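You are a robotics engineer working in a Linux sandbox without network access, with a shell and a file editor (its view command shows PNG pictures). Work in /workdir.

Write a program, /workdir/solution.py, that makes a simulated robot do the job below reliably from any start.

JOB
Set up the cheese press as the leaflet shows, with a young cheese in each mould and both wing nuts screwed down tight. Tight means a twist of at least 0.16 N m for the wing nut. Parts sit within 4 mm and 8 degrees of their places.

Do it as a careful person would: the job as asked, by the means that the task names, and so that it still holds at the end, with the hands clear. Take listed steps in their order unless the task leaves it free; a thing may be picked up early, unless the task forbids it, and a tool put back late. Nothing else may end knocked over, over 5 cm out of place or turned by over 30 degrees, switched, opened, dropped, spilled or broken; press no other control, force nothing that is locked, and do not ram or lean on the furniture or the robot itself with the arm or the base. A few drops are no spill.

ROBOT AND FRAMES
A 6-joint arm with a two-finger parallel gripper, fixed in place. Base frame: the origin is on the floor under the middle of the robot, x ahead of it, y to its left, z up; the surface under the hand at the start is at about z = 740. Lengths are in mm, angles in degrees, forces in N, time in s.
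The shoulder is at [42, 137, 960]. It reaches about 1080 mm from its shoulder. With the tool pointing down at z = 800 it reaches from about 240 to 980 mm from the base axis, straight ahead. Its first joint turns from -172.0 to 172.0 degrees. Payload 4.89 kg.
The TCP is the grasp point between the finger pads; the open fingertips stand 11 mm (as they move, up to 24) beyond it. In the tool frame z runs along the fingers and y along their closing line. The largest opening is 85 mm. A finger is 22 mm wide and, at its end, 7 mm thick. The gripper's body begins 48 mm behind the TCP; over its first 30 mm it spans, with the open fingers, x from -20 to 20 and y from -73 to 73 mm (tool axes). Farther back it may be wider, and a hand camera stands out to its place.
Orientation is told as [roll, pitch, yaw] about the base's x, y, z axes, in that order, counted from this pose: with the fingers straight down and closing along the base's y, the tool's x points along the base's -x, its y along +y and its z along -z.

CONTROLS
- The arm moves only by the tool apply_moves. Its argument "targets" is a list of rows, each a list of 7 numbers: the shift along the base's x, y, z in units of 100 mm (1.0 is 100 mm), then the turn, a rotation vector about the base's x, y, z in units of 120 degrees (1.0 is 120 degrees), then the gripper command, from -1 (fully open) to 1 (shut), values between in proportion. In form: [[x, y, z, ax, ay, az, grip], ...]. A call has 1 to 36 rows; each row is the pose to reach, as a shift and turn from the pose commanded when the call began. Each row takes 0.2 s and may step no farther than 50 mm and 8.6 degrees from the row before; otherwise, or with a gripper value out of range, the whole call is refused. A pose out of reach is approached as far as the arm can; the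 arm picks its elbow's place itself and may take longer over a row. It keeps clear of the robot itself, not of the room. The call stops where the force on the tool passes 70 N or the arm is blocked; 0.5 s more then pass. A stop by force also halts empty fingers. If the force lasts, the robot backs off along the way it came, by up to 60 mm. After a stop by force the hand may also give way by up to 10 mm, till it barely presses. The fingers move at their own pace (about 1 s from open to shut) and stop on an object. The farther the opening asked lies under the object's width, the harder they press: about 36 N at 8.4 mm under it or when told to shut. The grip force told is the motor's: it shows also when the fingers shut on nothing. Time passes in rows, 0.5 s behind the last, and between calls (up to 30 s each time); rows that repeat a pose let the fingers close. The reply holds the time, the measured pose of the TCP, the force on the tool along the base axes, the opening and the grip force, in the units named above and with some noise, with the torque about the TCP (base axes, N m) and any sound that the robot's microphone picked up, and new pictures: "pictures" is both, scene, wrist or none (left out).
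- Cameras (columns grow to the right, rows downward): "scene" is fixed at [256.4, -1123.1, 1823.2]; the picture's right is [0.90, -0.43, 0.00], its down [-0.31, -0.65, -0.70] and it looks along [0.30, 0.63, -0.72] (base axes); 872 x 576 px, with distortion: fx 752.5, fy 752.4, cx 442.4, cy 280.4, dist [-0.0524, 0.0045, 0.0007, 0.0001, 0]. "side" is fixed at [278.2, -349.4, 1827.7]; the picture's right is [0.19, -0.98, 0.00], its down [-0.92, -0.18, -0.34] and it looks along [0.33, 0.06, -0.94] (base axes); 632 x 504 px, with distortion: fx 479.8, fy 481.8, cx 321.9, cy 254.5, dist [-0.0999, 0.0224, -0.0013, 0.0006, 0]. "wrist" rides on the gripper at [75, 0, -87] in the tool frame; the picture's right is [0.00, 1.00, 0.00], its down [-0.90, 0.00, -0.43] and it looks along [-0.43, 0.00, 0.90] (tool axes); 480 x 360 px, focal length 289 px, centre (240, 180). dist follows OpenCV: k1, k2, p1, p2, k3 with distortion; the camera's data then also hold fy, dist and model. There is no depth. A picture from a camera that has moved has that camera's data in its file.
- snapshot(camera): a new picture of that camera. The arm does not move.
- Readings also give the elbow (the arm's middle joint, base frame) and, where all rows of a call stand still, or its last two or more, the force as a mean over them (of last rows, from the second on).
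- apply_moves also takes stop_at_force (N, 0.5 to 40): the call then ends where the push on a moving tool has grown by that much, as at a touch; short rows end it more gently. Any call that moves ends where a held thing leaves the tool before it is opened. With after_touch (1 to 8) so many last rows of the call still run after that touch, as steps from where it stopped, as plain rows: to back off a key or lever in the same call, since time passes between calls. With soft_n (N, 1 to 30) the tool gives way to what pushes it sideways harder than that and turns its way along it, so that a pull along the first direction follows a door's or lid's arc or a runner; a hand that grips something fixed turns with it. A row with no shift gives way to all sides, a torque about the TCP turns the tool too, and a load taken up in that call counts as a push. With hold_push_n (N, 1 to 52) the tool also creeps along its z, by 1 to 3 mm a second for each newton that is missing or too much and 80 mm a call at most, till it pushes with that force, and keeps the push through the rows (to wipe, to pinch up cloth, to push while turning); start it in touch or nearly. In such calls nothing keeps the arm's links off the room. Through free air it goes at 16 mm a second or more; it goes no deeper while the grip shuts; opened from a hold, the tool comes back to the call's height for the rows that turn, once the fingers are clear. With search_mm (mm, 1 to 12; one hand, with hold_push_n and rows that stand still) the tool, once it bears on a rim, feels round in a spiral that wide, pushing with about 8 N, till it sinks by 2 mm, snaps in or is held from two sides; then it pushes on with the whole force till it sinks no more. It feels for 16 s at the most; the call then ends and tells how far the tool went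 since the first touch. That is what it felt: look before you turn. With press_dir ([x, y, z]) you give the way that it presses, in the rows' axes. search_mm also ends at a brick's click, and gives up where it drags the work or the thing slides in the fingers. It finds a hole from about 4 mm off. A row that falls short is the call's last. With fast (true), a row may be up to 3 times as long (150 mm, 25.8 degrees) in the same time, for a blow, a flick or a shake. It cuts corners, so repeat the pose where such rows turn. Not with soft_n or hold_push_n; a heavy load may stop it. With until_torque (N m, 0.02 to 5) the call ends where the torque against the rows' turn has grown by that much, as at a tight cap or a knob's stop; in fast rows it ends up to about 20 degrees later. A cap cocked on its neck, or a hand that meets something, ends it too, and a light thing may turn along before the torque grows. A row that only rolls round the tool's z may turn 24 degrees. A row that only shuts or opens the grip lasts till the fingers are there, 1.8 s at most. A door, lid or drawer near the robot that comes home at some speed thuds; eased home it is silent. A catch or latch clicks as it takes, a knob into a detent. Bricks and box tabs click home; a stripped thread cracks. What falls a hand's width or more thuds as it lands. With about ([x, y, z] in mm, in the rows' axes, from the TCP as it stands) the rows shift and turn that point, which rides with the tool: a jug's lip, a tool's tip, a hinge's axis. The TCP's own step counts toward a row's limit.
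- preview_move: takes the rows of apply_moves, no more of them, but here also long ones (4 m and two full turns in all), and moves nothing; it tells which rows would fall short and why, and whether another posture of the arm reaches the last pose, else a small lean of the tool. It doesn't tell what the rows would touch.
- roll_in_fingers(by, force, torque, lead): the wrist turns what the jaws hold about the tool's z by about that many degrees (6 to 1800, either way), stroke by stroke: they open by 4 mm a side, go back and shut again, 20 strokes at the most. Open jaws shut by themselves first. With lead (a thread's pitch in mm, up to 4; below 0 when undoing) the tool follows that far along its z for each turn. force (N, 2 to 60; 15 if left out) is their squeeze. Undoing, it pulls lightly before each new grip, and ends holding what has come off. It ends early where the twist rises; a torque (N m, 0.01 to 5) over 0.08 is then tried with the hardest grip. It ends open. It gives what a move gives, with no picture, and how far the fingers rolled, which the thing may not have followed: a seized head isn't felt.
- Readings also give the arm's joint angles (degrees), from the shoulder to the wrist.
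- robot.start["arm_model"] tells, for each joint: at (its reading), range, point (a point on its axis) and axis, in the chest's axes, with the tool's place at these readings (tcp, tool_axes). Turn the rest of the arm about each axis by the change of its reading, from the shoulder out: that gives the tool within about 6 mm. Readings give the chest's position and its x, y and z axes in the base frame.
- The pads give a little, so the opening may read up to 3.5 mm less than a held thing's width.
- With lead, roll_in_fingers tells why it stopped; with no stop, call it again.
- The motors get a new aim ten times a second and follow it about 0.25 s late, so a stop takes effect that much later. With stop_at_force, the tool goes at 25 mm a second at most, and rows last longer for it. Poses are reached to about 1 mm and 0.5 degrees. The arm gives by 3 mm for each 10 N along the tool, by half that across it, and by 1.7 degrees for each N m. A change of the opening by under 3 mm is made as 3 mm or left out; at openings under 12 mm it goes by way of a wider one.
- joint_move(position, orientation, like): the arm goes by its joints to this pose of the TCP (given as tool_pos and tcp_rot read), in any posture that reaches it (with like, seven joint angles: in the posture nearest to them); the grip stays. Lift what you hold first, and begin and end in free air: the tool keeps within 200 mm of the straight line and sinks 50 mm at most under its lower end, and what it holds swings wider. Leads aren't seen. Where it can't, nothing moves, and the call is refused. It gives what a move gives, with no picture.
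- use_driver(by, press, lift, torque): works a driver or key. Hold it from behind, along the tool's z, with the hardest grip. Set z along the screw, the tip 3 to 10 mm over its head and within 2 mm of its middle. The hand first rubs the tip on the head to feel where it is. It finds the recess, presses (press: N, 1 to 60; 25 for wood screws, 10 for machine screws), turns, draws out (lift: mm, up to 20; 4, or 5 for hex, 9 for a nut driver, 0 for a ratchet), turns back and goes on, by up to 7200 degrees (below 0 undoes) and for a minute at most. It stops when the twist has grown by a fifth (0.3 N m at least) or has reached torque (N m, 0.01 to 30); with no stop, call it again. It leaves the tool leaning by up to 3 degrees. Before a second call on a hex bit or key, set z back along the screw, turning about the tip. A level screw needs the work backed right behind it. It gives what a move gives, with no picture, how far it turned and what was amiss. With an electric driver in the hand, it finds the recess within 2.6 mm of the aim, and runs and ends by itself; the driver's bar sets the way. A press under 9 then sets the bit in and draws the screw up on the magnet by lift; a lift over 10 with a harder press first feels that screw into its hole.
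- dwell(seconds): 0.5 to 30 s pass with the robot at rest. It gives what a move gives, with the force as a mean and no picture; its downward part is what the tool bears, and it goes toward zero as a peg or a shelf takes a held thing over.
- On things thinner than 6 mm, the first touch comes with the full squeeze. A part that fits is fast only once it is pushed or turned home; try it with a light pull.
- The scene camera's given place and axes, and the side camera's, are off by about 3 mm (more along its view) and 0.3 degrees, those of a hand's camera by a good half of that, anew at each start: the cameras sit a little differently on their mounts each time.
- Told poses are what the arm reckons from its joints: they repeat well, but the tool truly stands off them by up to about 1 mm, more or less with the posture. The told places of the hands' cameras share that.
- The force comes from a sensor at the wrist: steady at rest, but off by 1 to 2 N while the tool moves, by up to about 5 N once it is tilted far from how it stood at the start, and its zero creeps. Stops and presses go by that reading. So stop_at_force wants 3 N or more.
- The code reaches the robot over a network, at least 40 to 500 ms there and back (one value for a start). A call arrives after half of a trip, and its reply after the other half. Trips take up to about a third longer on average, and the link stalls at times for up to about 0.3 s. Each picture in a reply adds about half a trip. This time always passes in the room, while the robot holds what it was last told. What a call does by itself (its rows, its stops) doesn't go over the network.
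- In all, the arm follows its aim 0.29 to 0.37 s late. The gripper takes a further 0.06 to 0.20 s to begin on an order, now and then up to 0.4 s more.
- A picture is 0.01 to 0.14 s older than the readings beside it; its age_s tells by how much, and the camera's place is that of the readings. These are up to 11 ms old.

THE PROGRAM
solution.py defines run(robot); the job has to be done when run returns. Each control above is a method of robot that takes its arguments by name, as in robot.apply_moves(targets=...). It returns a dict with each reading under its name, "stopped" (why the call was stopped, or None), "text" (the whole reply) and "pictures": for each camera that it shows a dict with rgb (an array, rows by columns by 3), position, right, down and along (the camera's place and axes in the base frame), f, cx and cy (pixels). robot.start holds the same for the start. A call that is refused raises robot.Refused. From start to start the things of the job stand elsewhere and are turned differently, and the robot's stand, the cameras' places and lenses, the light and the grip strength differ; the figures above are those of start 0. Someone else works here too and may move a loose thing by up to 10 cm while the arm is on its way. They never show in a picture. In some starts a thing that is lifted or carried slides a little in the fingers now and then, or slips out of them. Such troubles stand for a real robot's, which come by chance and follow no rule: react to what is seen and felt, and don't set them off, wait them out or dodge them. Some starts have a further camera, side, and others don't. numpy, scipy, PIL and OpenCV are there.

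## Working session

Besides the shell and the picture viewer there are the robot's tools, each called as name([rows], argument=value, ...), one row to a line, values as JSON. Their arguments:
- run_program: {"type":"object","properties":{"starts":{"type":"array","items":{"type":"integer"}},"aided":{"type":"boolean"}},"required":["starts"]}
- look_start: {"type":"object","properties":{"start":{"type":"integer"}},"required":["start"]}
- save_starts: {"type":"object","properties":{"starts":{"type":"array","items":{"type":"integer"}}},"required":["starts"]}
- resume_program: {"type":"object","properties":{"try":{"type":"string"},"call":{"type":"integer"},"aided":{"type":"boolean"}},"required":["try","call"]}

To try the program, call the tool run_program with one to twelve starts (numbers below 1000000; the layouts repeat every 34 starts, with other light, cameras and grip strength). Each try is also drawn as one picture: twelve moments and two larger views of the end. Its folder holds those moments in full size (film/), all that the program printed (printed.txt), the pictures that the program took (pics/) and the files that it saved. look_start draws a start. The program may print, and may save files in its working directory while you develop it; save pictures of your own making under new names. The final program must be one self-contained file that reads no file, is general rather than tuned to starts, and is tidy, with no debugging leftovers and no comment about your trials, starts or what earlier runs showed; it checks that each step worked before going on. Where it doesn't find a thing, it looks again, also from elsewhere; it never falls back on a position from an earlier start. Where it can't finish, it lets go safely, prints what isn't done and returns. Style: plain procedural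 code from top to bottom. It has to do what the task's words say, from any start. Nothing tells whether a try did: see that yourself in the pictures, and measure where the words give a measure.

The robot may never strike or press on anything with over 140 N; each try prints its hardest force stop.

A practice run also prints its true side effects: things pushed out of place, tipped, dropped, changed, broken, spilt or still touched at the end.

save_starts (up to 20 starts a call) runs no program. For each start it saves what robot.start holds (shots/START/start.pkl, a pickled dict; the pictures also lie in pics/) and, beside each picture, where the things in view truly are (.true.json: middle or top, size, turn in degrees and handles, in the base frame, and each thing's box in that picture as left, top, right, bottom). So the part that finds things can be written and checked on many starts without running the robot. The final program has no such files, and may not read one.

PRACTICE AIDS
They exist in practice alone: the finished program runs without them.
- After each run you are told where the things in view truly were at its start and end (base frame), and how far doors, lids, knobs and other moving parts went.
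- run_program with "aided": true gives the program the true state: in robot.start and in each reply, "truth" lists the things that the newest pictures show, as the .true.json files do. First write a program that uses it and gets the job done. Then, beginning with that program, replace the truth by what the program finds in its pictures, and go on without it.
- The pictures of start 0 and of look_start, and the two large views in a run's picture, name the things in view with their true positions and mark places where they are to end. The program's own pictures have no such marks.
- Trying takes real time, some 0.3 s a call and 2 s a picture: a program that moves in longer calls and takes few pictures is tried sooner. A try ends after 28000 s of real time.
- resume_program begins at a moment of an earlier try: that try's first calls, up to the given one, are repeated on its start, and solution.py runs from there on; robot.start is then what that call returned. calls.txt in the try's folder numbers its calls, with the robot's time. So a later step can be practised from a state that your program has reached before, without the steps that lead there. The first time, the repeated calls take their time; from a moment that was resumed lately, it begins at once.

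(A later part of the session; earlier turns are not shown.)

```bash
cd /workdir && cat src/h_handling.py src/i_press.py src/j_run.py
```

```text
# ---------------------------------------------------------------- taking and putting

def confirm(part, views):
    """Refines the place of a part that is in view. A lying one may have rolled or tipped."""
    guesses = [pose(part.p, part.R)]
    if abs(part.R[2, 2]) < 0.9:
        yaw = turn(Z, heading(part.R[:, 2]) + 90)
        guesses += [make_part(part.shape, middle(part), yaw @ R) for R in part.shape.rests if abs(R[2, 2]) < 0.9]
    fits = [(0.5, guesses[0])]
    for guess, reaches in product(guesses, (WIDE, NARROW)):
        set_pose(part, guess)
        fits.append((fit_on_table(part, views, reaches=reaches), pose(part.p, part.R)))
    seen, best = max(fits, key=lambda f: f[0])
    set_pose(part, best)
    if seen <= 0.5:
        raise RuntimeError(f"the {part.shape.name} is not where it was")


def see_grasp(view, leeway):
    """Refines how the held part sits in the fingers, and returns the picture's support."""
    seen = fit(world.held, [view], leeway, world.tool.R, NARROW if max(leeway) < 2 else WIDE)
    world.grasp = compose(inverse(world.tool), world.held)
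    return seen


def check_grasp(view):
    """Notices if the held part has slid down or swung in the fingers."""
    part, before = world.held, compose(world.tool, world.grasp)
    sag = 1.0 if part.shape is TRAY else 0.1
    scores = []
    for drop in range(15):
        set_pose(part, shifted(before, -drop * Z))
        scores.append(support(part, [view]) - 0.06 * (drop > 0))
    drop = np.argmax(scores) if max(scores) > 0.42 else 0
    set_pose(part, shifted(before, -drop * Z))
    tries = [(see_grasp(view, (0.5 if drop else 0.1, 0.1, 0.5 if drop else 0.1, sag, 0.3, 0.2)), world.grasp)]
    if tries[0][0] < world.grasp_support - 0.15:
        tries.append((see_grasp(view, (3, 0.2, 3, sag, 5, 0.5)) - 0.1, world.grasp))
    world.grasp = max(tries, key=lambda t: t[0])[1]
    set_pose(part, compose(world.tool, world.grasp))


def squeeze(part, grip):
    """Shuts the fingers on the part; on a cheese just so far that they carry it."""
    opening = grip.shut
    set_grip(opening)
    while part.shape is CHEESE and world.reading["finger_force"] < 3.6 and opening > grip.shut - 3:
        opening -= np.clip((5 - world.reading["finger_force"]) / 3.3, 0.4, 0.8)
        set_grip(opening + 6)
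        set_grip(opening)


def between_fingers(part, point):
    """The part's pose once the fingers have drawn this point of it to their middle and set it square."""
    closing, spot = world.tool.R[:, 1], part.p + part.R @ point
    R = turn(unit(np.cross(closing, Z)), 90 - angle_between(closing, Z)) @ part.R
    return pose(spot - closing * (closing @ (spot - world.tool.p)) - R @ point, R)


def aim_at(part, grip):
    """Brings the hand over the part by sight. Returns the pose to come down to."""
    if grip is None:
        raise RuntimeError(f"no way to grip the {part.shape.name}")
    world.focus, world.grip, world.opening = middle(part), grip, grip.opening
    hold, rest = compose(inverse(part), grip.tool), part.R[2]
    views = []
    if part.shape is BAR:
        across = heading(part.R[:, 0]) + 90
        views = look_from(middle(part), [across if np.cos(np.radians(across)) > 0 else across + 180], 230)
    travel(shifted(grip.tool, HOVER * Z))
    views.append(look())
    confirm(part, views)
    if angle_between(part.R[2], rest) > 5:
        raise RuntimeError(f"the {part.shape.name} has rolled over")
    goal = compose(part, hold)
    if not np.isfinite(pose_costs([goal], hand_balls(grip.opening - 2), others(part))[0]):
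        raise RuntimeError(f"no room to grip the {part.shape.name}")
    travel(shifted(goal, 45 * Z))
    return goal, views[:-1]


def take(part, grip):
    """Comes down on the part, grips it and lifts it."""
    goal, views = aim_at(part, grip)
    if lower(goal.p, [goal.p[2] - 4], force=5) > 2.5:
        raise RuntimeError(f"the fingers met something at the {part.shape.name}")
    before = middle(part)
    views.append(look())
    fit_on_table(part, views, 1.5)
    if support(part, views, unseen=1) < 0.35 or length(middle(part) - before) > 3:
        raise RuntimeError(f"the {part.shape.name} has shifted")
    squeeze(part, grip)
    if not holds():
        raise RuntimeError(f"the {part.shape.name} was not gripped")
    world.held, world.rest = part, stood_up(part.R) if upright(part) else part.R
    set_pose(part, between_fingers(part, grip.point))
    world.grasp_support = see_grasp(look(), (0.2 if part.shape is BAR else 1, 0.5, 0.1, 0.3 if upright(part) else 6, 0.3, 1))
    rise(30)


def level_wings(nut):
    """A nut that has rolled onto one wing gives no hold, so both are pressed onto the table."""
    goal, _ = aim_at(nut, levelling_touch(nut))
    lower(goal.p, [goal.p[2] + 8, goal.p[2]])
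    rise()
    confirm(nut, [look()])


def drag_clear(part, touch):
    """Presses lightly on a hemmed-in part and draws it along the table to where it has more room."""
    goal, _ = aim_at(part, touch)
    lower(goal.p - 4 * Z, [goal.p[2]], force=3)
    if abs(world.tool.p[2] - goal.p[2]) > 3:
        raise RuntimeError(f"the top of the {part.shape.name} was not felt")
    send([(touch.shift * k / 10, 0 * Z) for k in range(11)], hold_push_n=4)
    rise()
    part.p = part.p + touch.shift
    confirm(part, [look()])


def tool_for(place):
    """The tool's pose that brings the held part to a place."""
    return compose(place, inverse(world.grasp))


def bring_over(place, height):
    """Carries the held part to so high above a place, and looks how it then sits in the fingers."""
    travel(shifted(tool_for(place), (height + 25) * Z))
    world.focus, view = place.p, look()
    check_grasp(view)
    return view


def let_go():
    world.held = None
    set_grip(world.grip.opening)
    rise()


def put_down(R):
    """Sets the held part down at a free place, turned like R but for its yaw."""
    part = world.held
    place = free_place(part, R)
    bring_over(place, 0)
    goal = tool_for(place)
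    travel(shifted(goal, 15 * Z))
    if lower(goal.p - 1.2 * Z, [goal.p[2]]) > 13:
        raise RuntimeError(f"something is in the way of the {part.shape.name}")
    let_go()
    set_pose(part, settled(place))
    if not upright(part):
        note(world.robot.dwell(seconds=4))
    confirm(part, [look()])


def make_ready(part):
    """Fetches the part nearer and stands it up, till it can be taken from straight above."""
    for _ in range(7):
        if plain_grip(part):
            return
        if part.shape is NUT and abs(part.R[2, 0]) > 0.2 and levelling_touch(part):
            level_wings(part)
        grip = next_grip(part) or fetching_grip(part)
        touch = None if grip else dragging_touch(part)
        if touch:
            drag_clear(part, touch)
        else:
            take(part, grip or awkward_grip(part))
            put_down(world.grip.release)
    raise RuntimeError(f"the {part.shape.name} cannot be made ready")


# ---------------------------------------------------------------- building the press
# For each shape: the heights of its underside, over that of the thing it goes on, at which
# it comes to rest and at which it enters.

SEATS = {"tray": (26, 32.5), "mould": (4, 10.4), "cheese": (4, 70), "follower": (44, 70),
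         "bar": (130, ROD_TOP), "spring": (146, ROD_TOP), "wing nut": (186.5, ROD_TOP)}
NUT_SEATED, PITCH = 178.0, 1.45
TIGHT = 0.25


def seat_point(part, base, offset):
    """Where the part's underside comes to rest, and how far above that it enters."""
    rest, entry = SEATS[part.shape.name]
    return base.p + base.R @ [offset, 0, rest], entry - rest


def seat_turn(part, base, offset):
    """Of the turns in which the held part fits, the one that suits the arm best."""
    point, _ = seat_point(part, base, offset)
    if part.shape is NUT:
        return stood_up(hand_turn(heading(point - world.shoulder) + 90) @ world.grasp.R)
    if part.shape.round:
        turns = [turn(Z, yaw) @ stood_up(part.R) for yaw in range(0, 360, 10)]
    else:
        turns = [turn(Z, heading(base.R[:, 0]) + yaw) for yaw in (0, 180)]
    sunk = 45 * Z * (part.shape is CHEESE)
    costs = pose_costs([tool_for(pose(point + sunk, R)) for R in turns], hand_balls(world.grip.opening),
                       [other for other in others(part) if other is not base or base.shape is not MOULD])
    if not np.isfinite(costs).any():
        raise RuntimeError(f"no room to put the {part.shape.name} in")
    return turns[costs.argmin()]


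def check_base(base, view):
    if support(world.slate, [view], unseen=1) < 0.35:
        raise RuntimeError("the slate is not where it was")
    if base is not world.slate:
        fit(base, [view], (0.4, 0.4, 0, 0, 0, 0 if base.shape.round else 0.2), reaches=(2, 1.5))


def insert(part, base, offset, R):
    """Lowers the held part into its seat, feeling for the way in if it lands on a rim.
    Returns whether it got there."""
    point, entry = seat_point(part, base, offset)
    check_base(base, bring_over(pose(point, R), entry))
    point, entry = seat_point(part, base, offset)
    travel(shifted(tool_for(pose(point, R)), (entry + 12) * Z))
    goal = point - world.tool.R @ world.grasp.p
    marks = [goal[2], goal[2] + entry]
    if base.shape is MOULD:
        goal[2] = max(goal[2], base.p[2] + 72 + fingertip(world.grip.width))
    slack = 20 if part.shape is SPRING else 2.5
    if lower(goal, marks) < slack:
        return True
    check_grasp(look())
    if part.p[2] - point[2] > slack and part.shape is not CHEESE:
        send([(0 * Z, 0 * Z)] * 5, hold_push_n=3, search_mm=3)
        check_load()
    return part.p[2] - point[2] < slack


def spin(degrees, step, sink=0.0, **options):
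    """Turns the tool about the upright, clockwise if below 0. True if nothing stopped it."""
    count = int(np.ceil(abs(degrees) / step))
    return send([(-sink * k / count * Z, degrees * k / count * Z) for k in range(1, count + 1)], **options)


def start_thread():
    """Turns the held nut on under a light push, and tries with a light pull if it has taken."""
    spin(-240, 20, hold_push_n=3)
    follow([world.aim] * 2)
    height, pushing = world.tool.p[2], world.reading["contact_force"][2]
    follow([shifted(world.aim, 2.5 * Z)] * 3)
    taken = world.tool.p[2] - height < 1.2 and world.reading["contact_force"][2] < pushing - 2
    follow([shifted(world.aim, -2.5 * Z)])
    check_load()
    return taken


def cheese_shows(mould, view):
    """Whether the inside of the mould is yellower than its wall."""
    away = unit((mould.p - camera(view).p) * [1, 1, 0])
    inside, wall = (np.median(sample(tone(view), project(view, mould.p + points[None]))[0], axis=0) for points in
                    (circle(6, 44) + 8 * away, circle(3, 45) * [0.3, 0.3, 1] - 30 * away))
    return inside[1] > wall[1] + 0.03


def check_seated(part, base, offset):
    """Looks whether the part sits in its place, and notes where exactly."""
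    point, _ = seat_point(part, base, offset)
    view = look()
    if part.shape is CHEESE:
        part.p = point
        seated = cheese_shows(base, view)
    else:
        views = [view] + (look_from(point, [heading(point - world.shoulder)], 200) if part.shape is TRAY else [])
        part.p, part.R = point, stood_up(part.R)
        seen = fit(part, views, (1.5, 1.5, 1.5, 1, 1, 0 if part.shape.round else 2))
        seated = seen > 0.4 and length(part.p - point) < 3.5 and tilt_of(part.R) < 6
        if seated and part.shape in (TRAY, MOULD):
            part.p[2], part.R = point[2], stood_up(part.R)
            fit(part, views, (1.5, 1.5, 0, 0, 0, 0 if part.shape.round else 1), reaches=NARROW)
    if not seated:
        raise RuntimeError(f"the {part.shape.name} does not sit in its place")
    part.placed = True


def put_in(part, base, offset):
    """One step of the leaflet: the part goes onto the base, so far along it from its middle."""
    make_ready(part)
    take(part, plain_grip(part))
    for _ in range(3):
        if insert(part, base, offset, seat_turn(part, base, offset)) and (part.shape is not NUT or start_thread()):
            let_go()
            return check_seated(part, base, offset)
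        rise(max(20, base.p[2] + SEATS[part.shape.name][1] + 15 - part.p[2]))
    raise RuntimeError(f"the {part.shape.name} does not go in")


def twist():
    """The torque against turning clockwise, as the middle one of three readings."""
    readings = [world.reading["torque"][2]]
    for _ in range(2):
        note(world.robot.dwell(seconds=0.5))
        readings.append(world.reading["torque"][2])
    return float(np.median(readings))


def turn_nut(nut, degrees, step, **options):
    """Turns the gripped nut clockwise, following its thread. True if the torque stayed low."""
    before = world.tool.R
    free = spin(-degrees, step, PITCH * degrees / 360, **options)
    turned = (30 - heading((world.tool.R @ before.T)[:, 0])) % 360 - 30
    nut.R = turn(Z, -turned) @ nut.R
    nut.p[2] = max(nut.p[2] - PITCH * turned / 360, world.slate.p[2] + NUT_SEATED)
    return free


def screw_down(nut):
    """Grips the nut by its hub and runs it down by half turns, then tightens it by degrees."""
    world.focus = nut.p
    world.grip = Record(width=18, opening=55)
    world.opening = world.grip.opening
    reach = (fingertip(18) + 4) * Z
    tools = [pose(nut.p + reach, hand_turn(heading(nut.R[:, 0]) + yaw)) for yaw in (0, 180)]
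    tool = min(tools, key=lambda t: abs(stance(t)[5] + 1.4))
    travel(shifted(tool, 45 * Z))
    if lower(tool.p, [], force=5) > 2.5:
        raise RuntimeError("the fingers met something at the wing nut")
    for _ in range(24):
        idle = world.reading["torque"][2]
        set_grip(0)
        if not holds():
            raise RuntimeError("the wing nut was not gripped")
        room = 140 - np.degrees(stance(world.aim)[5])
        if not turn_nut(nut, min(180, room), 8, until_torque=0.11):
            for _ in range(22):
                torque = twist() - idle
                if torque >= TIGHT:
                    let_go()
                    return check_screwed_down(nut, torque)
                turn_nut(nut, 2, 2)
        set_grip(world.grip.opening)
        back = np.clip(np.degrees(stance(world.aim)[5]) + 170, 0, 359) // 180 * 180
        if back:
            spin(back, 23)
    raise RuntimeError("the wing nut does not get tight")


def check_screwed_down(nut, torque):
    views = look_around(nut.p + 8 * Z, 60, 180)
    fit(nut, views, (0.5, 0.5, 3, 0, 0, 20), reaches=WIDE)
    gap = nut.p[2] - world.slate.p[2] - NUT_SEATED
    if gap > 3:
        raise RuntimeError(f"the wing nut is stuck {gap:.0f} mm above its spring")
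    print(f"wing nut tightened to {torque:.2f} N m")


# ---------------------------------------------------------------- the job

def recover():
    """After a mishap: gets clear, looks where things are now, and puts down what is held."""
    if not world.held:
        set_grip(max(world.grip.opening, world.width))
    rise()
    if not world.held:
        world.opening = OPEN
    if world.area is not None:
        spot = np.array([*world.focus[:2], world.table + 20])
        take_stock(look_around(spot, 60, 340), spot, 260, toppled=True)
        if any(part.shape is not LEAFLET for part in missing()):
            search_table()
    if world.held:
        put_down(world.rest)


def insist(action, *arguments):
    """Does one step, and tries it anew after each mishap."""
    for world.mishaps in range(6):
        try:
            if world.mishaps:
                recover()
            return action(*arguments)
        except RuntimeError as error:
            print(f"Trouble: {error}.")
    raise RuntimeError("too many mishaps")


def withdraw():
    """Sets down what is still held and takes the hand up and away."""
    if world.held:
        try:
            put_down(world.rest)
        except RuntimeError:
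            pass
    if world.held:
        lower(world.aim.p - (middle(world.held)[2] - world.table) * Z, [])
    let_go()
    overview([(420, world.aim.p[1] / 2)])


def begin(robot):
    start = robot.start
    world.robot, world.held, world.wood, world.area = robot, None, None, None
    note(start)
    world.aim, world.focus, world.opening = world.tool, world.tool.p, OPEN
    world.grip = Record(width=OPEN, opening=OPEN)
    world.shoulder = np.add(start["chest position"], start["arm_model"]["point"][0])
    world.table, world.wall = 740.0, np.inf
    world.mishaps, world.chance = 0, np.random.default_rng(0)
    picture = start["pictures"]["wrist"]
    eye = pose(picture["position"], np.transpose([picture[axis] for axis in ("right", "down", "along")]))
    world.mount = compose(inverse(world.tool), eye)
    world.mount.R = Rotation.from_matrix(world.mount.R).as_matrix()
    world.parts = [make_part(shape, 0 * Z, np.eye(3)) for shape in SHAPES + SHAPES[4:]]
    for part in world.parts:
        part.known = False
    world.slate = world.parts[0]


def run(robot):
    begin(robot)
    slate = world.slate
    (tray,), moulds, cheeses, followers, (bar,), springs, nuts = (
        [part for part in world.parts if part.shape is shape]
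        for shape in (TRAY, MOULD, CHEESE, FOLLOWER, BAR, SPRING, NUT))
    steps = [("find the parts", find_everything), ("feel the slate", feel_height), ("measure the rods", gauge_rods)]
    steps += [("find the parts", refine_places)]
    steps += [("bring the parts within reach", make_ready, part) for part in world.parts[2:]]
    steps += [("put the tray on the slate", put_in, tray, slate, 0)]
    steps += [("stand a mould in the tray", put_in, m, tray, side * SEAT_X) for m, side in zip(moulds, SIDES)]
    steps += [("put a cheese in a mould", put_in, c, m, 0) for c, m in zip(cheeses, moulds)]
    steps += [("set a follower on a cheese", put_in, f, m, 0) for f, m in zip(followers, moulds)]
    steps += [("measure the rods", gauge_rods), ("lay the bar on the followers", put_in, bar, slate, 0)]
    steps += [("slip a spring over a rod", put_in, s, slate, side * ROD_X) for s, side in zip(springs, SIDES)]
    steps += [("start a wing nut on a rod", put_in, n, slate, side * ROD_X) for n, side in zip(nuts, SIDES)]
    steps += [("screw a wing nut down tight", screw_down, nut) for nut in nuts]
    try:
        while steps:
            insist(*steps[0][1:])
            steps.pop(0)
        print("The press is set up.")
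    except (RuntimeError, robot.Refused) as error:
        print(f"Gave up: {error}. Not done: {'; '.join(dict.fromkeys(step[0] for step in steps))}.")
    try:
        withdraw()
    except (RuntimeError, robot.Refused) as error:
        print(f"The hand could not withdraw: {error}.")
```

```bash
cd /workdir && cat dev/debug.py dev/lib.py dev/mock.py dev/ed.py dev/build.sh; ls runs | tail -20
```

```text
# ================================================================ development only
import pickle as _pk, time as _time, traceback as _tb
_D = Record(log=None, looks=[], truth=None, calls=0, t0=_time.process_time())
def _say(*a):
    if _D.log is None: _D.log = open("log.txt", "w")
    _D.log.write(" ".join(map(str, a)) + "\n"); _D.log.flush()
def _r(v, n=1): return np.round(np.asarray(v, float), n).tolist()
def _true(part):
    c = [t for t in (_D.truth or []) if t["name"].split()[-1] == part.shape.name.split()[-1]]
    if not c: return ""
    t = min(c, key=lambda t: length(np.array(t["centre"]) - middle(part)))
    e = f"err {_r(middle(part) - t['centre'])} tilt {angle_between(part.R[:, 2], Z):.1f}/{t['tilt']}"
    if not part.shape.round: e += f" dyaw {(heading(part.R[:, 0]) - t['yaw'] + 90) % 180 - 90:.1f}"
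    return e
class _Spy:
    def __init__(s, r): s.r, s.start, s.Refused = r, r.start, r.Refused
    def __getattr__(s, name):
        def call(**k):
            r = getattr(s.r, name)(**k); _D.calls += 1
            if name == "snapshot":
                _D.truth = r.get("truth")
                _D.looks.append(dict(call=_D.calls, tool=(world.tool.p, world.tool.R), width=world.width, truth=_D.truth, table=world.table,
                    mount=(world.mount.p, world.mount.R), held=[p is world.held for p in world.parts], f=r["pictures"]["wrist"]["f"],
                    parts=[(p.shape.name, p.p.copy(), p.R, p.known, p.placed) for p in world.parts]))
                _pk.dump(_D.looks, open("looks.pkl", "wb")); _say(f"    {_D.calls} LOOK {len(_D.looks) - 1}")
            else:
                extra = [l for l in r["text"].split("\n") if l.split(":")[0] not in ("time_s", "tool_pos", "tcp_rot", "contact_force", "mean force", "torque", "opening", "finger_force", "joint angles", "elbow", "chest position", "chest axes", "joints allow a turn about the tool's z of", "truth")]
                _say(f"    {_D.calls} t{r['time_s']} n{len(k.get('targets', []))}", *[f"{a[:5]}={b}" for a, b in k.items() if a != "targets"], r["tool_pos"], r["tcp_rot"], "F", r["contact_force"], "T", r["torque"][2], "w", r["opening"], r["finger_force"], " | ".join(extra)[:230])
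            return r
        return call
def _wrap(name, show):
    f = globals()[name]
    def g(*a, **k):
        out = f(*a, **k); _say(" ", name, show(out, *a, **k)); return out
    globals()[name] = g
def _trace(name):
    f = globals()[name]
    def g(*a, **k):
        _say(name, *[x.shape.name if hasattr(x, "known") else f"tilt{x.tilt} c{x.cost:.0f}" if hasattr(x, "tilt") else "" for x in a], f"cpu {_time.process_time() - _D.t0:.0f}")
        try: return f(*a, **k)
        except RuntimeError as e:
            _say("!!", name, e); raise
    globals()[name] = g
_fit, _detect = fit, detect
def fit(part, views, leeway, *a, **k):
    m, R = middle(part), part.R; s = _fit(part, views, leeway, *a, **k)
    if any(part is p for p in world.parts):
        _say(f"  fit {part.shape.name} v{len(views)} {list(leeway)} s={s:.2f} moved {_r(middle(part) - m)} {_r(rotvec(part.R @ R.T))} at {_r(part.p)}", _true(part))
    return s
_wrap("detect", lambda out, shape, *a, **k: f"{shape.name} {[(_r(p.p), round(heading(p.R[:, 0])), round(angle_between(p.R[:, 2], Z))) for p in out]}")
_wrap("gauge_rods", lambda out: f"mount {_r(world.mount.p, 2)} {_r(rotvec(world.mount.R), 2)} table {world.table:.1f} wall {world.wall:.0f}")
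_wrap("check_grasp", lambda out, v: f"support {support(world.held, [v]):.2f}/{world.grasp_support:.2f} grasp {_r(world.grasp.p)} {_true(world.held)}")
_wrap("check_base", lambda out, b, v: f"slate support {support(world.slate, [v], 1):.2f}")
_wrap("lower", lambda out, *a, **k: f"short {out:.1f}")
_wrap("start_thread", lambda out: out)
_wrap("cheese_shows", lambda out, *a: out)
for _n in "drag_clear level_wings put_in take put_down insert screw_down recover search_table find_everything feel_height check_seated".split(): _trace(_n)
_run = run
def run(robot):
    try: _run(_Spy(robot))
    except Exception:
        print(_tb.format_exc()[-900:])
    print(f"sim {world.reading['time_s']} cpu {_time.process_time() - _D.t0:.0f}")
import sys,glob,pickle,json,time,numpy as np,cv2,types
np.set_printoptions(precision=2,suppress=True,linewidth=200)
src=''.join(open(f).read() for f in sorted(glob.glob('/workdir/src/[a-y]_*.py')))
import os,tempfile; _d=tempfile.mkdtemp(); open(_d+'/sol.py','w').write(src)
sys.path.insert(0,_d); sys.path.insert(0,'/workdir/dev')
from sol import *
import sol
from reach import truth
SH={'slate':SLATE,'leaflet':LEAFLET,'tray':TRAY,'bar':BAR,'mould':MOULD,'cheese':CHEESE,'follower':FOLLOWER,'spring':SPRING,'nut':NUT}
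def reset():
    world.table=740.; world.parts=[]; world.wood=None; world.held=None; world.mishaps=0; world.chance=np.random.default_rng(0)
    world.mount=pose([75,0,-87],np.array([[0,1,0],[-.9026,0,-.4305],[-.4305,0,.9026]]).T)
def lv(f):
    w=pickle.load(open(f,'rb')); return make_view(w,pose(w['tool_pos'],w['R']),w['opening'])
def tparts(T):
    out=[]
    for t in T:
        s=SH[t['name'].split()[-1]]; out.append(make_part(s,t['centre'],turn(Z,t['yaw']+90*(s is LEAFLET))@turn(X,t['tilt'])))
    return out
def draw(view,parts,zoom=None,size=480):
    im=np.ascontiguousarray(view.rgb[:,:,::-1]).astype(np.uint8); A=np.array([[2,0,.5],[0,2,.5]],float); sz=(960,720)
    if zoom is not None:
        uv=project(view,zoom.p+zoom.shape.corners@zoom.R.T); uv=np.clip(uv,0,[480,360]); m=(uv.min(0)+uv.max(0))/2; h=(uv.max(0)-uv.min(0)).max()/2+10; s=size/2/h
        A=np.array([[s,0,size/2-m[0]*s],[0,s,size/2-m[1]*s]]); sz=(size,size)
    im=cv2.warpAffine(im,A,sz,flags=cv2.INTER_CUBIC)
    for p in parts:
        for m in edge_matches(p,[view],2):
            uv=m.target-m.normals*m.offset[:,None]
            for q,ok in zip(uv*A[0,0]+A[:,2],m.found&(abs(m.offset)<1.1)):
                cv2.circle(im,(int(round(q[0])),int(round(q[1]))),1,(0,255,0) if ok else (0,0,255),-1)
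    return im
def sheet(ims,k,f='/workdir/dev/v.png'):
    ims=list(ims)
    while len(ims)%k: ims.append(ims[0]*0)
    cv2.imwrite(f,np.vstack([np.hstack(ims[i:i+k]) for i in range(0,len(ims),k)]))
def tparts(T):
    out=[]
    for t in T:
        s=SH[t['name'].split()[-1]]; out.append(make_part(s,t['centre'],turn(Z,t['yaw']+90*(s is LEAFLET))@turn(X,t['tilt'])))
    return out
def survey_views(s,pat='x_s?.pkl'):
    V=[lv(f) for f in sorted(glob.glob(f'/workdir/runs/009_start{s}/'+pat))]
    return V
STARTS=[1,2,4,8,9,13,17,18,20,22,28,30]
def fitted(s):
    P,m=pickle.load(open(f'/workdir/dev/fit{s}.pkl','rb')); return [Record(shape=[x for x in SH.values() if x.name==n][0],p=p,R=R,placed=False,known=True) for n,p,R in P],m
BYNAME={s.name:s for s in SHAPES}
_L={}
def looks(run):
    if run not in _L: _L[run]=pickle.load(open(f'/workdir/runs/{run}/looks.pkl','rb'))
    return _L[run]
def state(run,k):
    L=looks(run)[k]; world.table=L['table']; world.mount=pose(*L['mount']); world.shoulder=np.array([60,0,960.])
    world.parts=[Record(shape=BYNAME[n],p=p.copy(),R=R,known=kn,placed=pl) for n,p,R,kn,pl in L['parts']]; world.slate=world.parts[0]
    world.held=next((p for p,h in zip(world.parts,L['held']) if h),None); world.tool=pose(*L['tool']); world.width=L['width']
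    if world.held: world.grasp=compose(inverse(world.tool),world.held)
    return L
def rview(run,k):
    L=looks(run)[k]; F=sorted(glob.glob(f'/workdir/runs/{run}/pics/*_wrist.png'))[1:]
    return make_view(dict(rgb=cv2.imread(F[k])[:,:,::-1],f=L['f'],cx=240,cy=180),pose(*L['tool']),L['width'])
def label(im,t): cv2.putText(im,str(t),(4,16),0,.55,(0,255,255),2); return im
from lib import *
class Rob:
    class Refused(Exception): pass
    def __init__(s,n):
        s.start=pickle.load(open(f'/workdir/shots/{n}/start.pkl','rb')); s.p=np.array(s.start['tool_pos'],float); s.R=Rotation.from_euler('xyz',s.start['tcp_rot'],degrees=True).as_matrix()@TOOL_DOWN; s.t=0; s.w=85; s.pics=0; s.calls=0
    def rd(s,stop=None):
        w=max(s.w,world.grip.width if s.w<world.grip.width<80 else 0)
        return dict(tool_pos=s.p,tcp_rot=Rotation.from_matrix(s.R@TOOL_DOWN).as_euler('xyz',degrees=True),opening=w,finger_force=5,stopped=stop,contact_force=[0,0,0],torque=[0,0,0])
    def dwell(s,seconds): s.t+=seconds; return s.rd()
    def apply_moves(s,targets,**k):
        T=np.array(targets); assert len(T)<=36; q,Q=s.p,s.R
        for r in T:
            p=s.p+r[:3]*100; R=turn(r[3:6]*120,1)@s.R; a=rotvec(R@Q.T)
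            assert length(p-q)<=50,length(p-q)
            assert length(a)<=8.6 or (length(a)<=24 and abs(unit(a)@R[:,2])>.99),length(a)
            assert arm_at(stance(pose(p,R))[None]).reached[0],(p,np.degrees(stance(pose(p,R))[3:]))
            q,Q=p,R
        s.p,s.R=q,Q; s.w=(1-T[-1,6])*42.5; s.t+=.2*len(T)+.7; s.calls+=1
        return s.rd()
def mock(n):
    r=Rob(n); T=truth(n); log=[]
    def fe():
        P=tparts(T)
        if not any(p.shape is LEAFLET for p in P):
            P.append(make_part(LEAFLET,[max(887,P[0].p[0]+270),P[0].p[1]-370],turn(Z,-8)))
            while distance_to([P[-1]],np.vstack(solid_corners(P[:-1])),50).min()<15: P[-1].p[0]+=10
        for w in world.parts:
            k=[i for i,p in enumerate(P) if p.shape is w.shape][0]; set_pose(w,P.pop(k)); w.known=True
        sol.survey(0)
        world.wall=np.vstack(solid_corners(others()))[:,0].max()+25
        world.area=ConvexHull([p.p[:2] for p in others() if p.shape is not LEAFLET]).equations
    def look(): r.pics+=1; return None
    def cs(part,base,off):
        part.p=seat_point(part,base,off)[0]; part.placed=True
    def ins(action,*a):
        t=time.time()
        try: action(*a)
        except RuntimeError as e:
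            if action is sol.feel_height and 'felt' in str(e): return
            log.append(f'!!{action.__name__} {a[0].shape.name if a else ""}: {e}'); world.held=None
        if time.time()-t>8: log.append(f'[{time.time()-t:.0f}s]')
    def dc(part,touch):
        log.append(f'DRAG {part.shape.name} {touch.shift.round()} c{touch.cost:.0f}'); sol.aim_at(part,touch); part.p=part.p+touch.shift
    def tk(part,grip):
        if grip and (grip.tilt or grip.cost or clearance(stance(grip.tool)[None],hand_balls(grip.opening),others(part))[0]<5): log.append(f'{part.shape.name[-4:]}:{grip.tilt}L{np.degrees(np.arcsin(abs(grip.tool.R[2,1]))):.0f}>{tilt_of(grip.release):.0f}/w{grip.width:.0f}/c{grip.cost:.0f}/g{clearance(stance(grip.tool)[None],hand_balls(grip.opening),others(part))[0]:.0f}')
        TK(part,grip)
    world.survey=[]; sol.check_grasp=lambda v:None; sol.drag_clear=dc; sol.see_grasp=lambda *a:setattr(world,'grasp',compose(inverse(world.tool),world.held)) or 1; sol.find_everything=fe; sol.look=look; sol.fit=lambda *a,**k:1; sol.support=lambda *a,**k:1; sol.check_seated=cs; sol.insist=ins; sol.take=tk
    sol.start_thread=lambda: sol.spin(-240,20); sol.screw_down=lambda n:None; sol.print=lambda *a:None
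    t=time.time(); sol.run(r); print(n,f'sim {r.t:.0f}s calls {r.calls} pics {r.pics} cpu {time.time()-t:.0f}',' '.join(log),flush=True)
def why(st,b,parts):
    a=arm_at(st[None]); c=np.vstack([a.balls[0],st[:3]+b[:,:3]@a.R[0].T]); r=np.r_[a.radii,b[:,3]]
    if not a.reached[0]: return f'unreached bend {a.bend[0]:.0f} {np.degrees(st[3:]).round()}'
    L=[(c[:,2]-740-r+15*(r<8),'table'),(world.wall-c[:,0]-r,'wall')]+[(distance_to([o],c,90)-r,o.shape.name) for o in parts]
    d,n=min(L,key=lambda l:l[0].min()); return f'{d.min():.0f} {n} ball{d.argmin()}'
PP=sol.plan_path
def pp(start,goal,balls,parts):
    c=PP(start,goal,balls,parts)
    if c is None and os.environ.get('V'):
        a,b=stance(start),stance(goal); print('  from',a[:3].round(),np.degrees(a[3:]).round(),why(a,balls,parts),'to',b[:3].round(),np.degrees(b[3:]).round(),why(b,balls,parts))
        for h in 740+np.array([150,210,270,340,440]):
            cs=[a,raised(a,h),raised(b,h),b]; path=np.vstack([np.linspace(c,d,20) for c,d in zip(cs,cs[1:])]); g=clearance(path,balls,parts); k=g.argmin(); print('     ',h,k,path[k,:3].round(),why(path[k],balls,parts))
        os.environ['V']=os.environ['V'][1:]
    return c
import os
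sol.plan_path=pp
TK=sol.take
for n in map(int,sys.argv[1:]): mock(n)
def sub(f,*pairs):
    f='/workdir/'+f; s=open(f).read()
    for a,b in zip(pairs[::2],pairs[1::2]):
        assert s.count(a)==1,(f,a,s.count(a)); s=s.replace(a,b)
    open(f,'w').write(s)
def func(f,name,new):
    """replace a whole top-level function"""
    import re
    f='/workdir/'+f; s=open(f).read(); a=s.index(f'def {name}(')
    m=re.search(r'\n\n\n(?=\S)',s[a:]); b=a+m.start() if m else len(s.rstrip())
    s=s[:a]+new.strip('\n')+s[b:] if new.strip() else s[:a]+s[b:].lstrip('\n')
    open(f,'w').write(s)
#!/bin/bash
cd /workdir; cat src/[a-y]_*.py > solution.py; [ "$1" = d ] && cat dev/debug.py >> solution.py; [ -n "$2" ] && cat "$2" >> solution.py; python3 -m pyflakes solution.py 2>/dev/null; python3 -c "import ast;ast.parse(open('solution.py').read())"; wc -l solution.py
019_start63
019_start64
019_start65
020_start3
020_start52
021_start3
021_start30
021_start52
022_start47
022_start52
022_start56
022_start64
022_start74
022_start77
022_start80
022_start84
022_start89
022_start93
022_start95
022_start97
```

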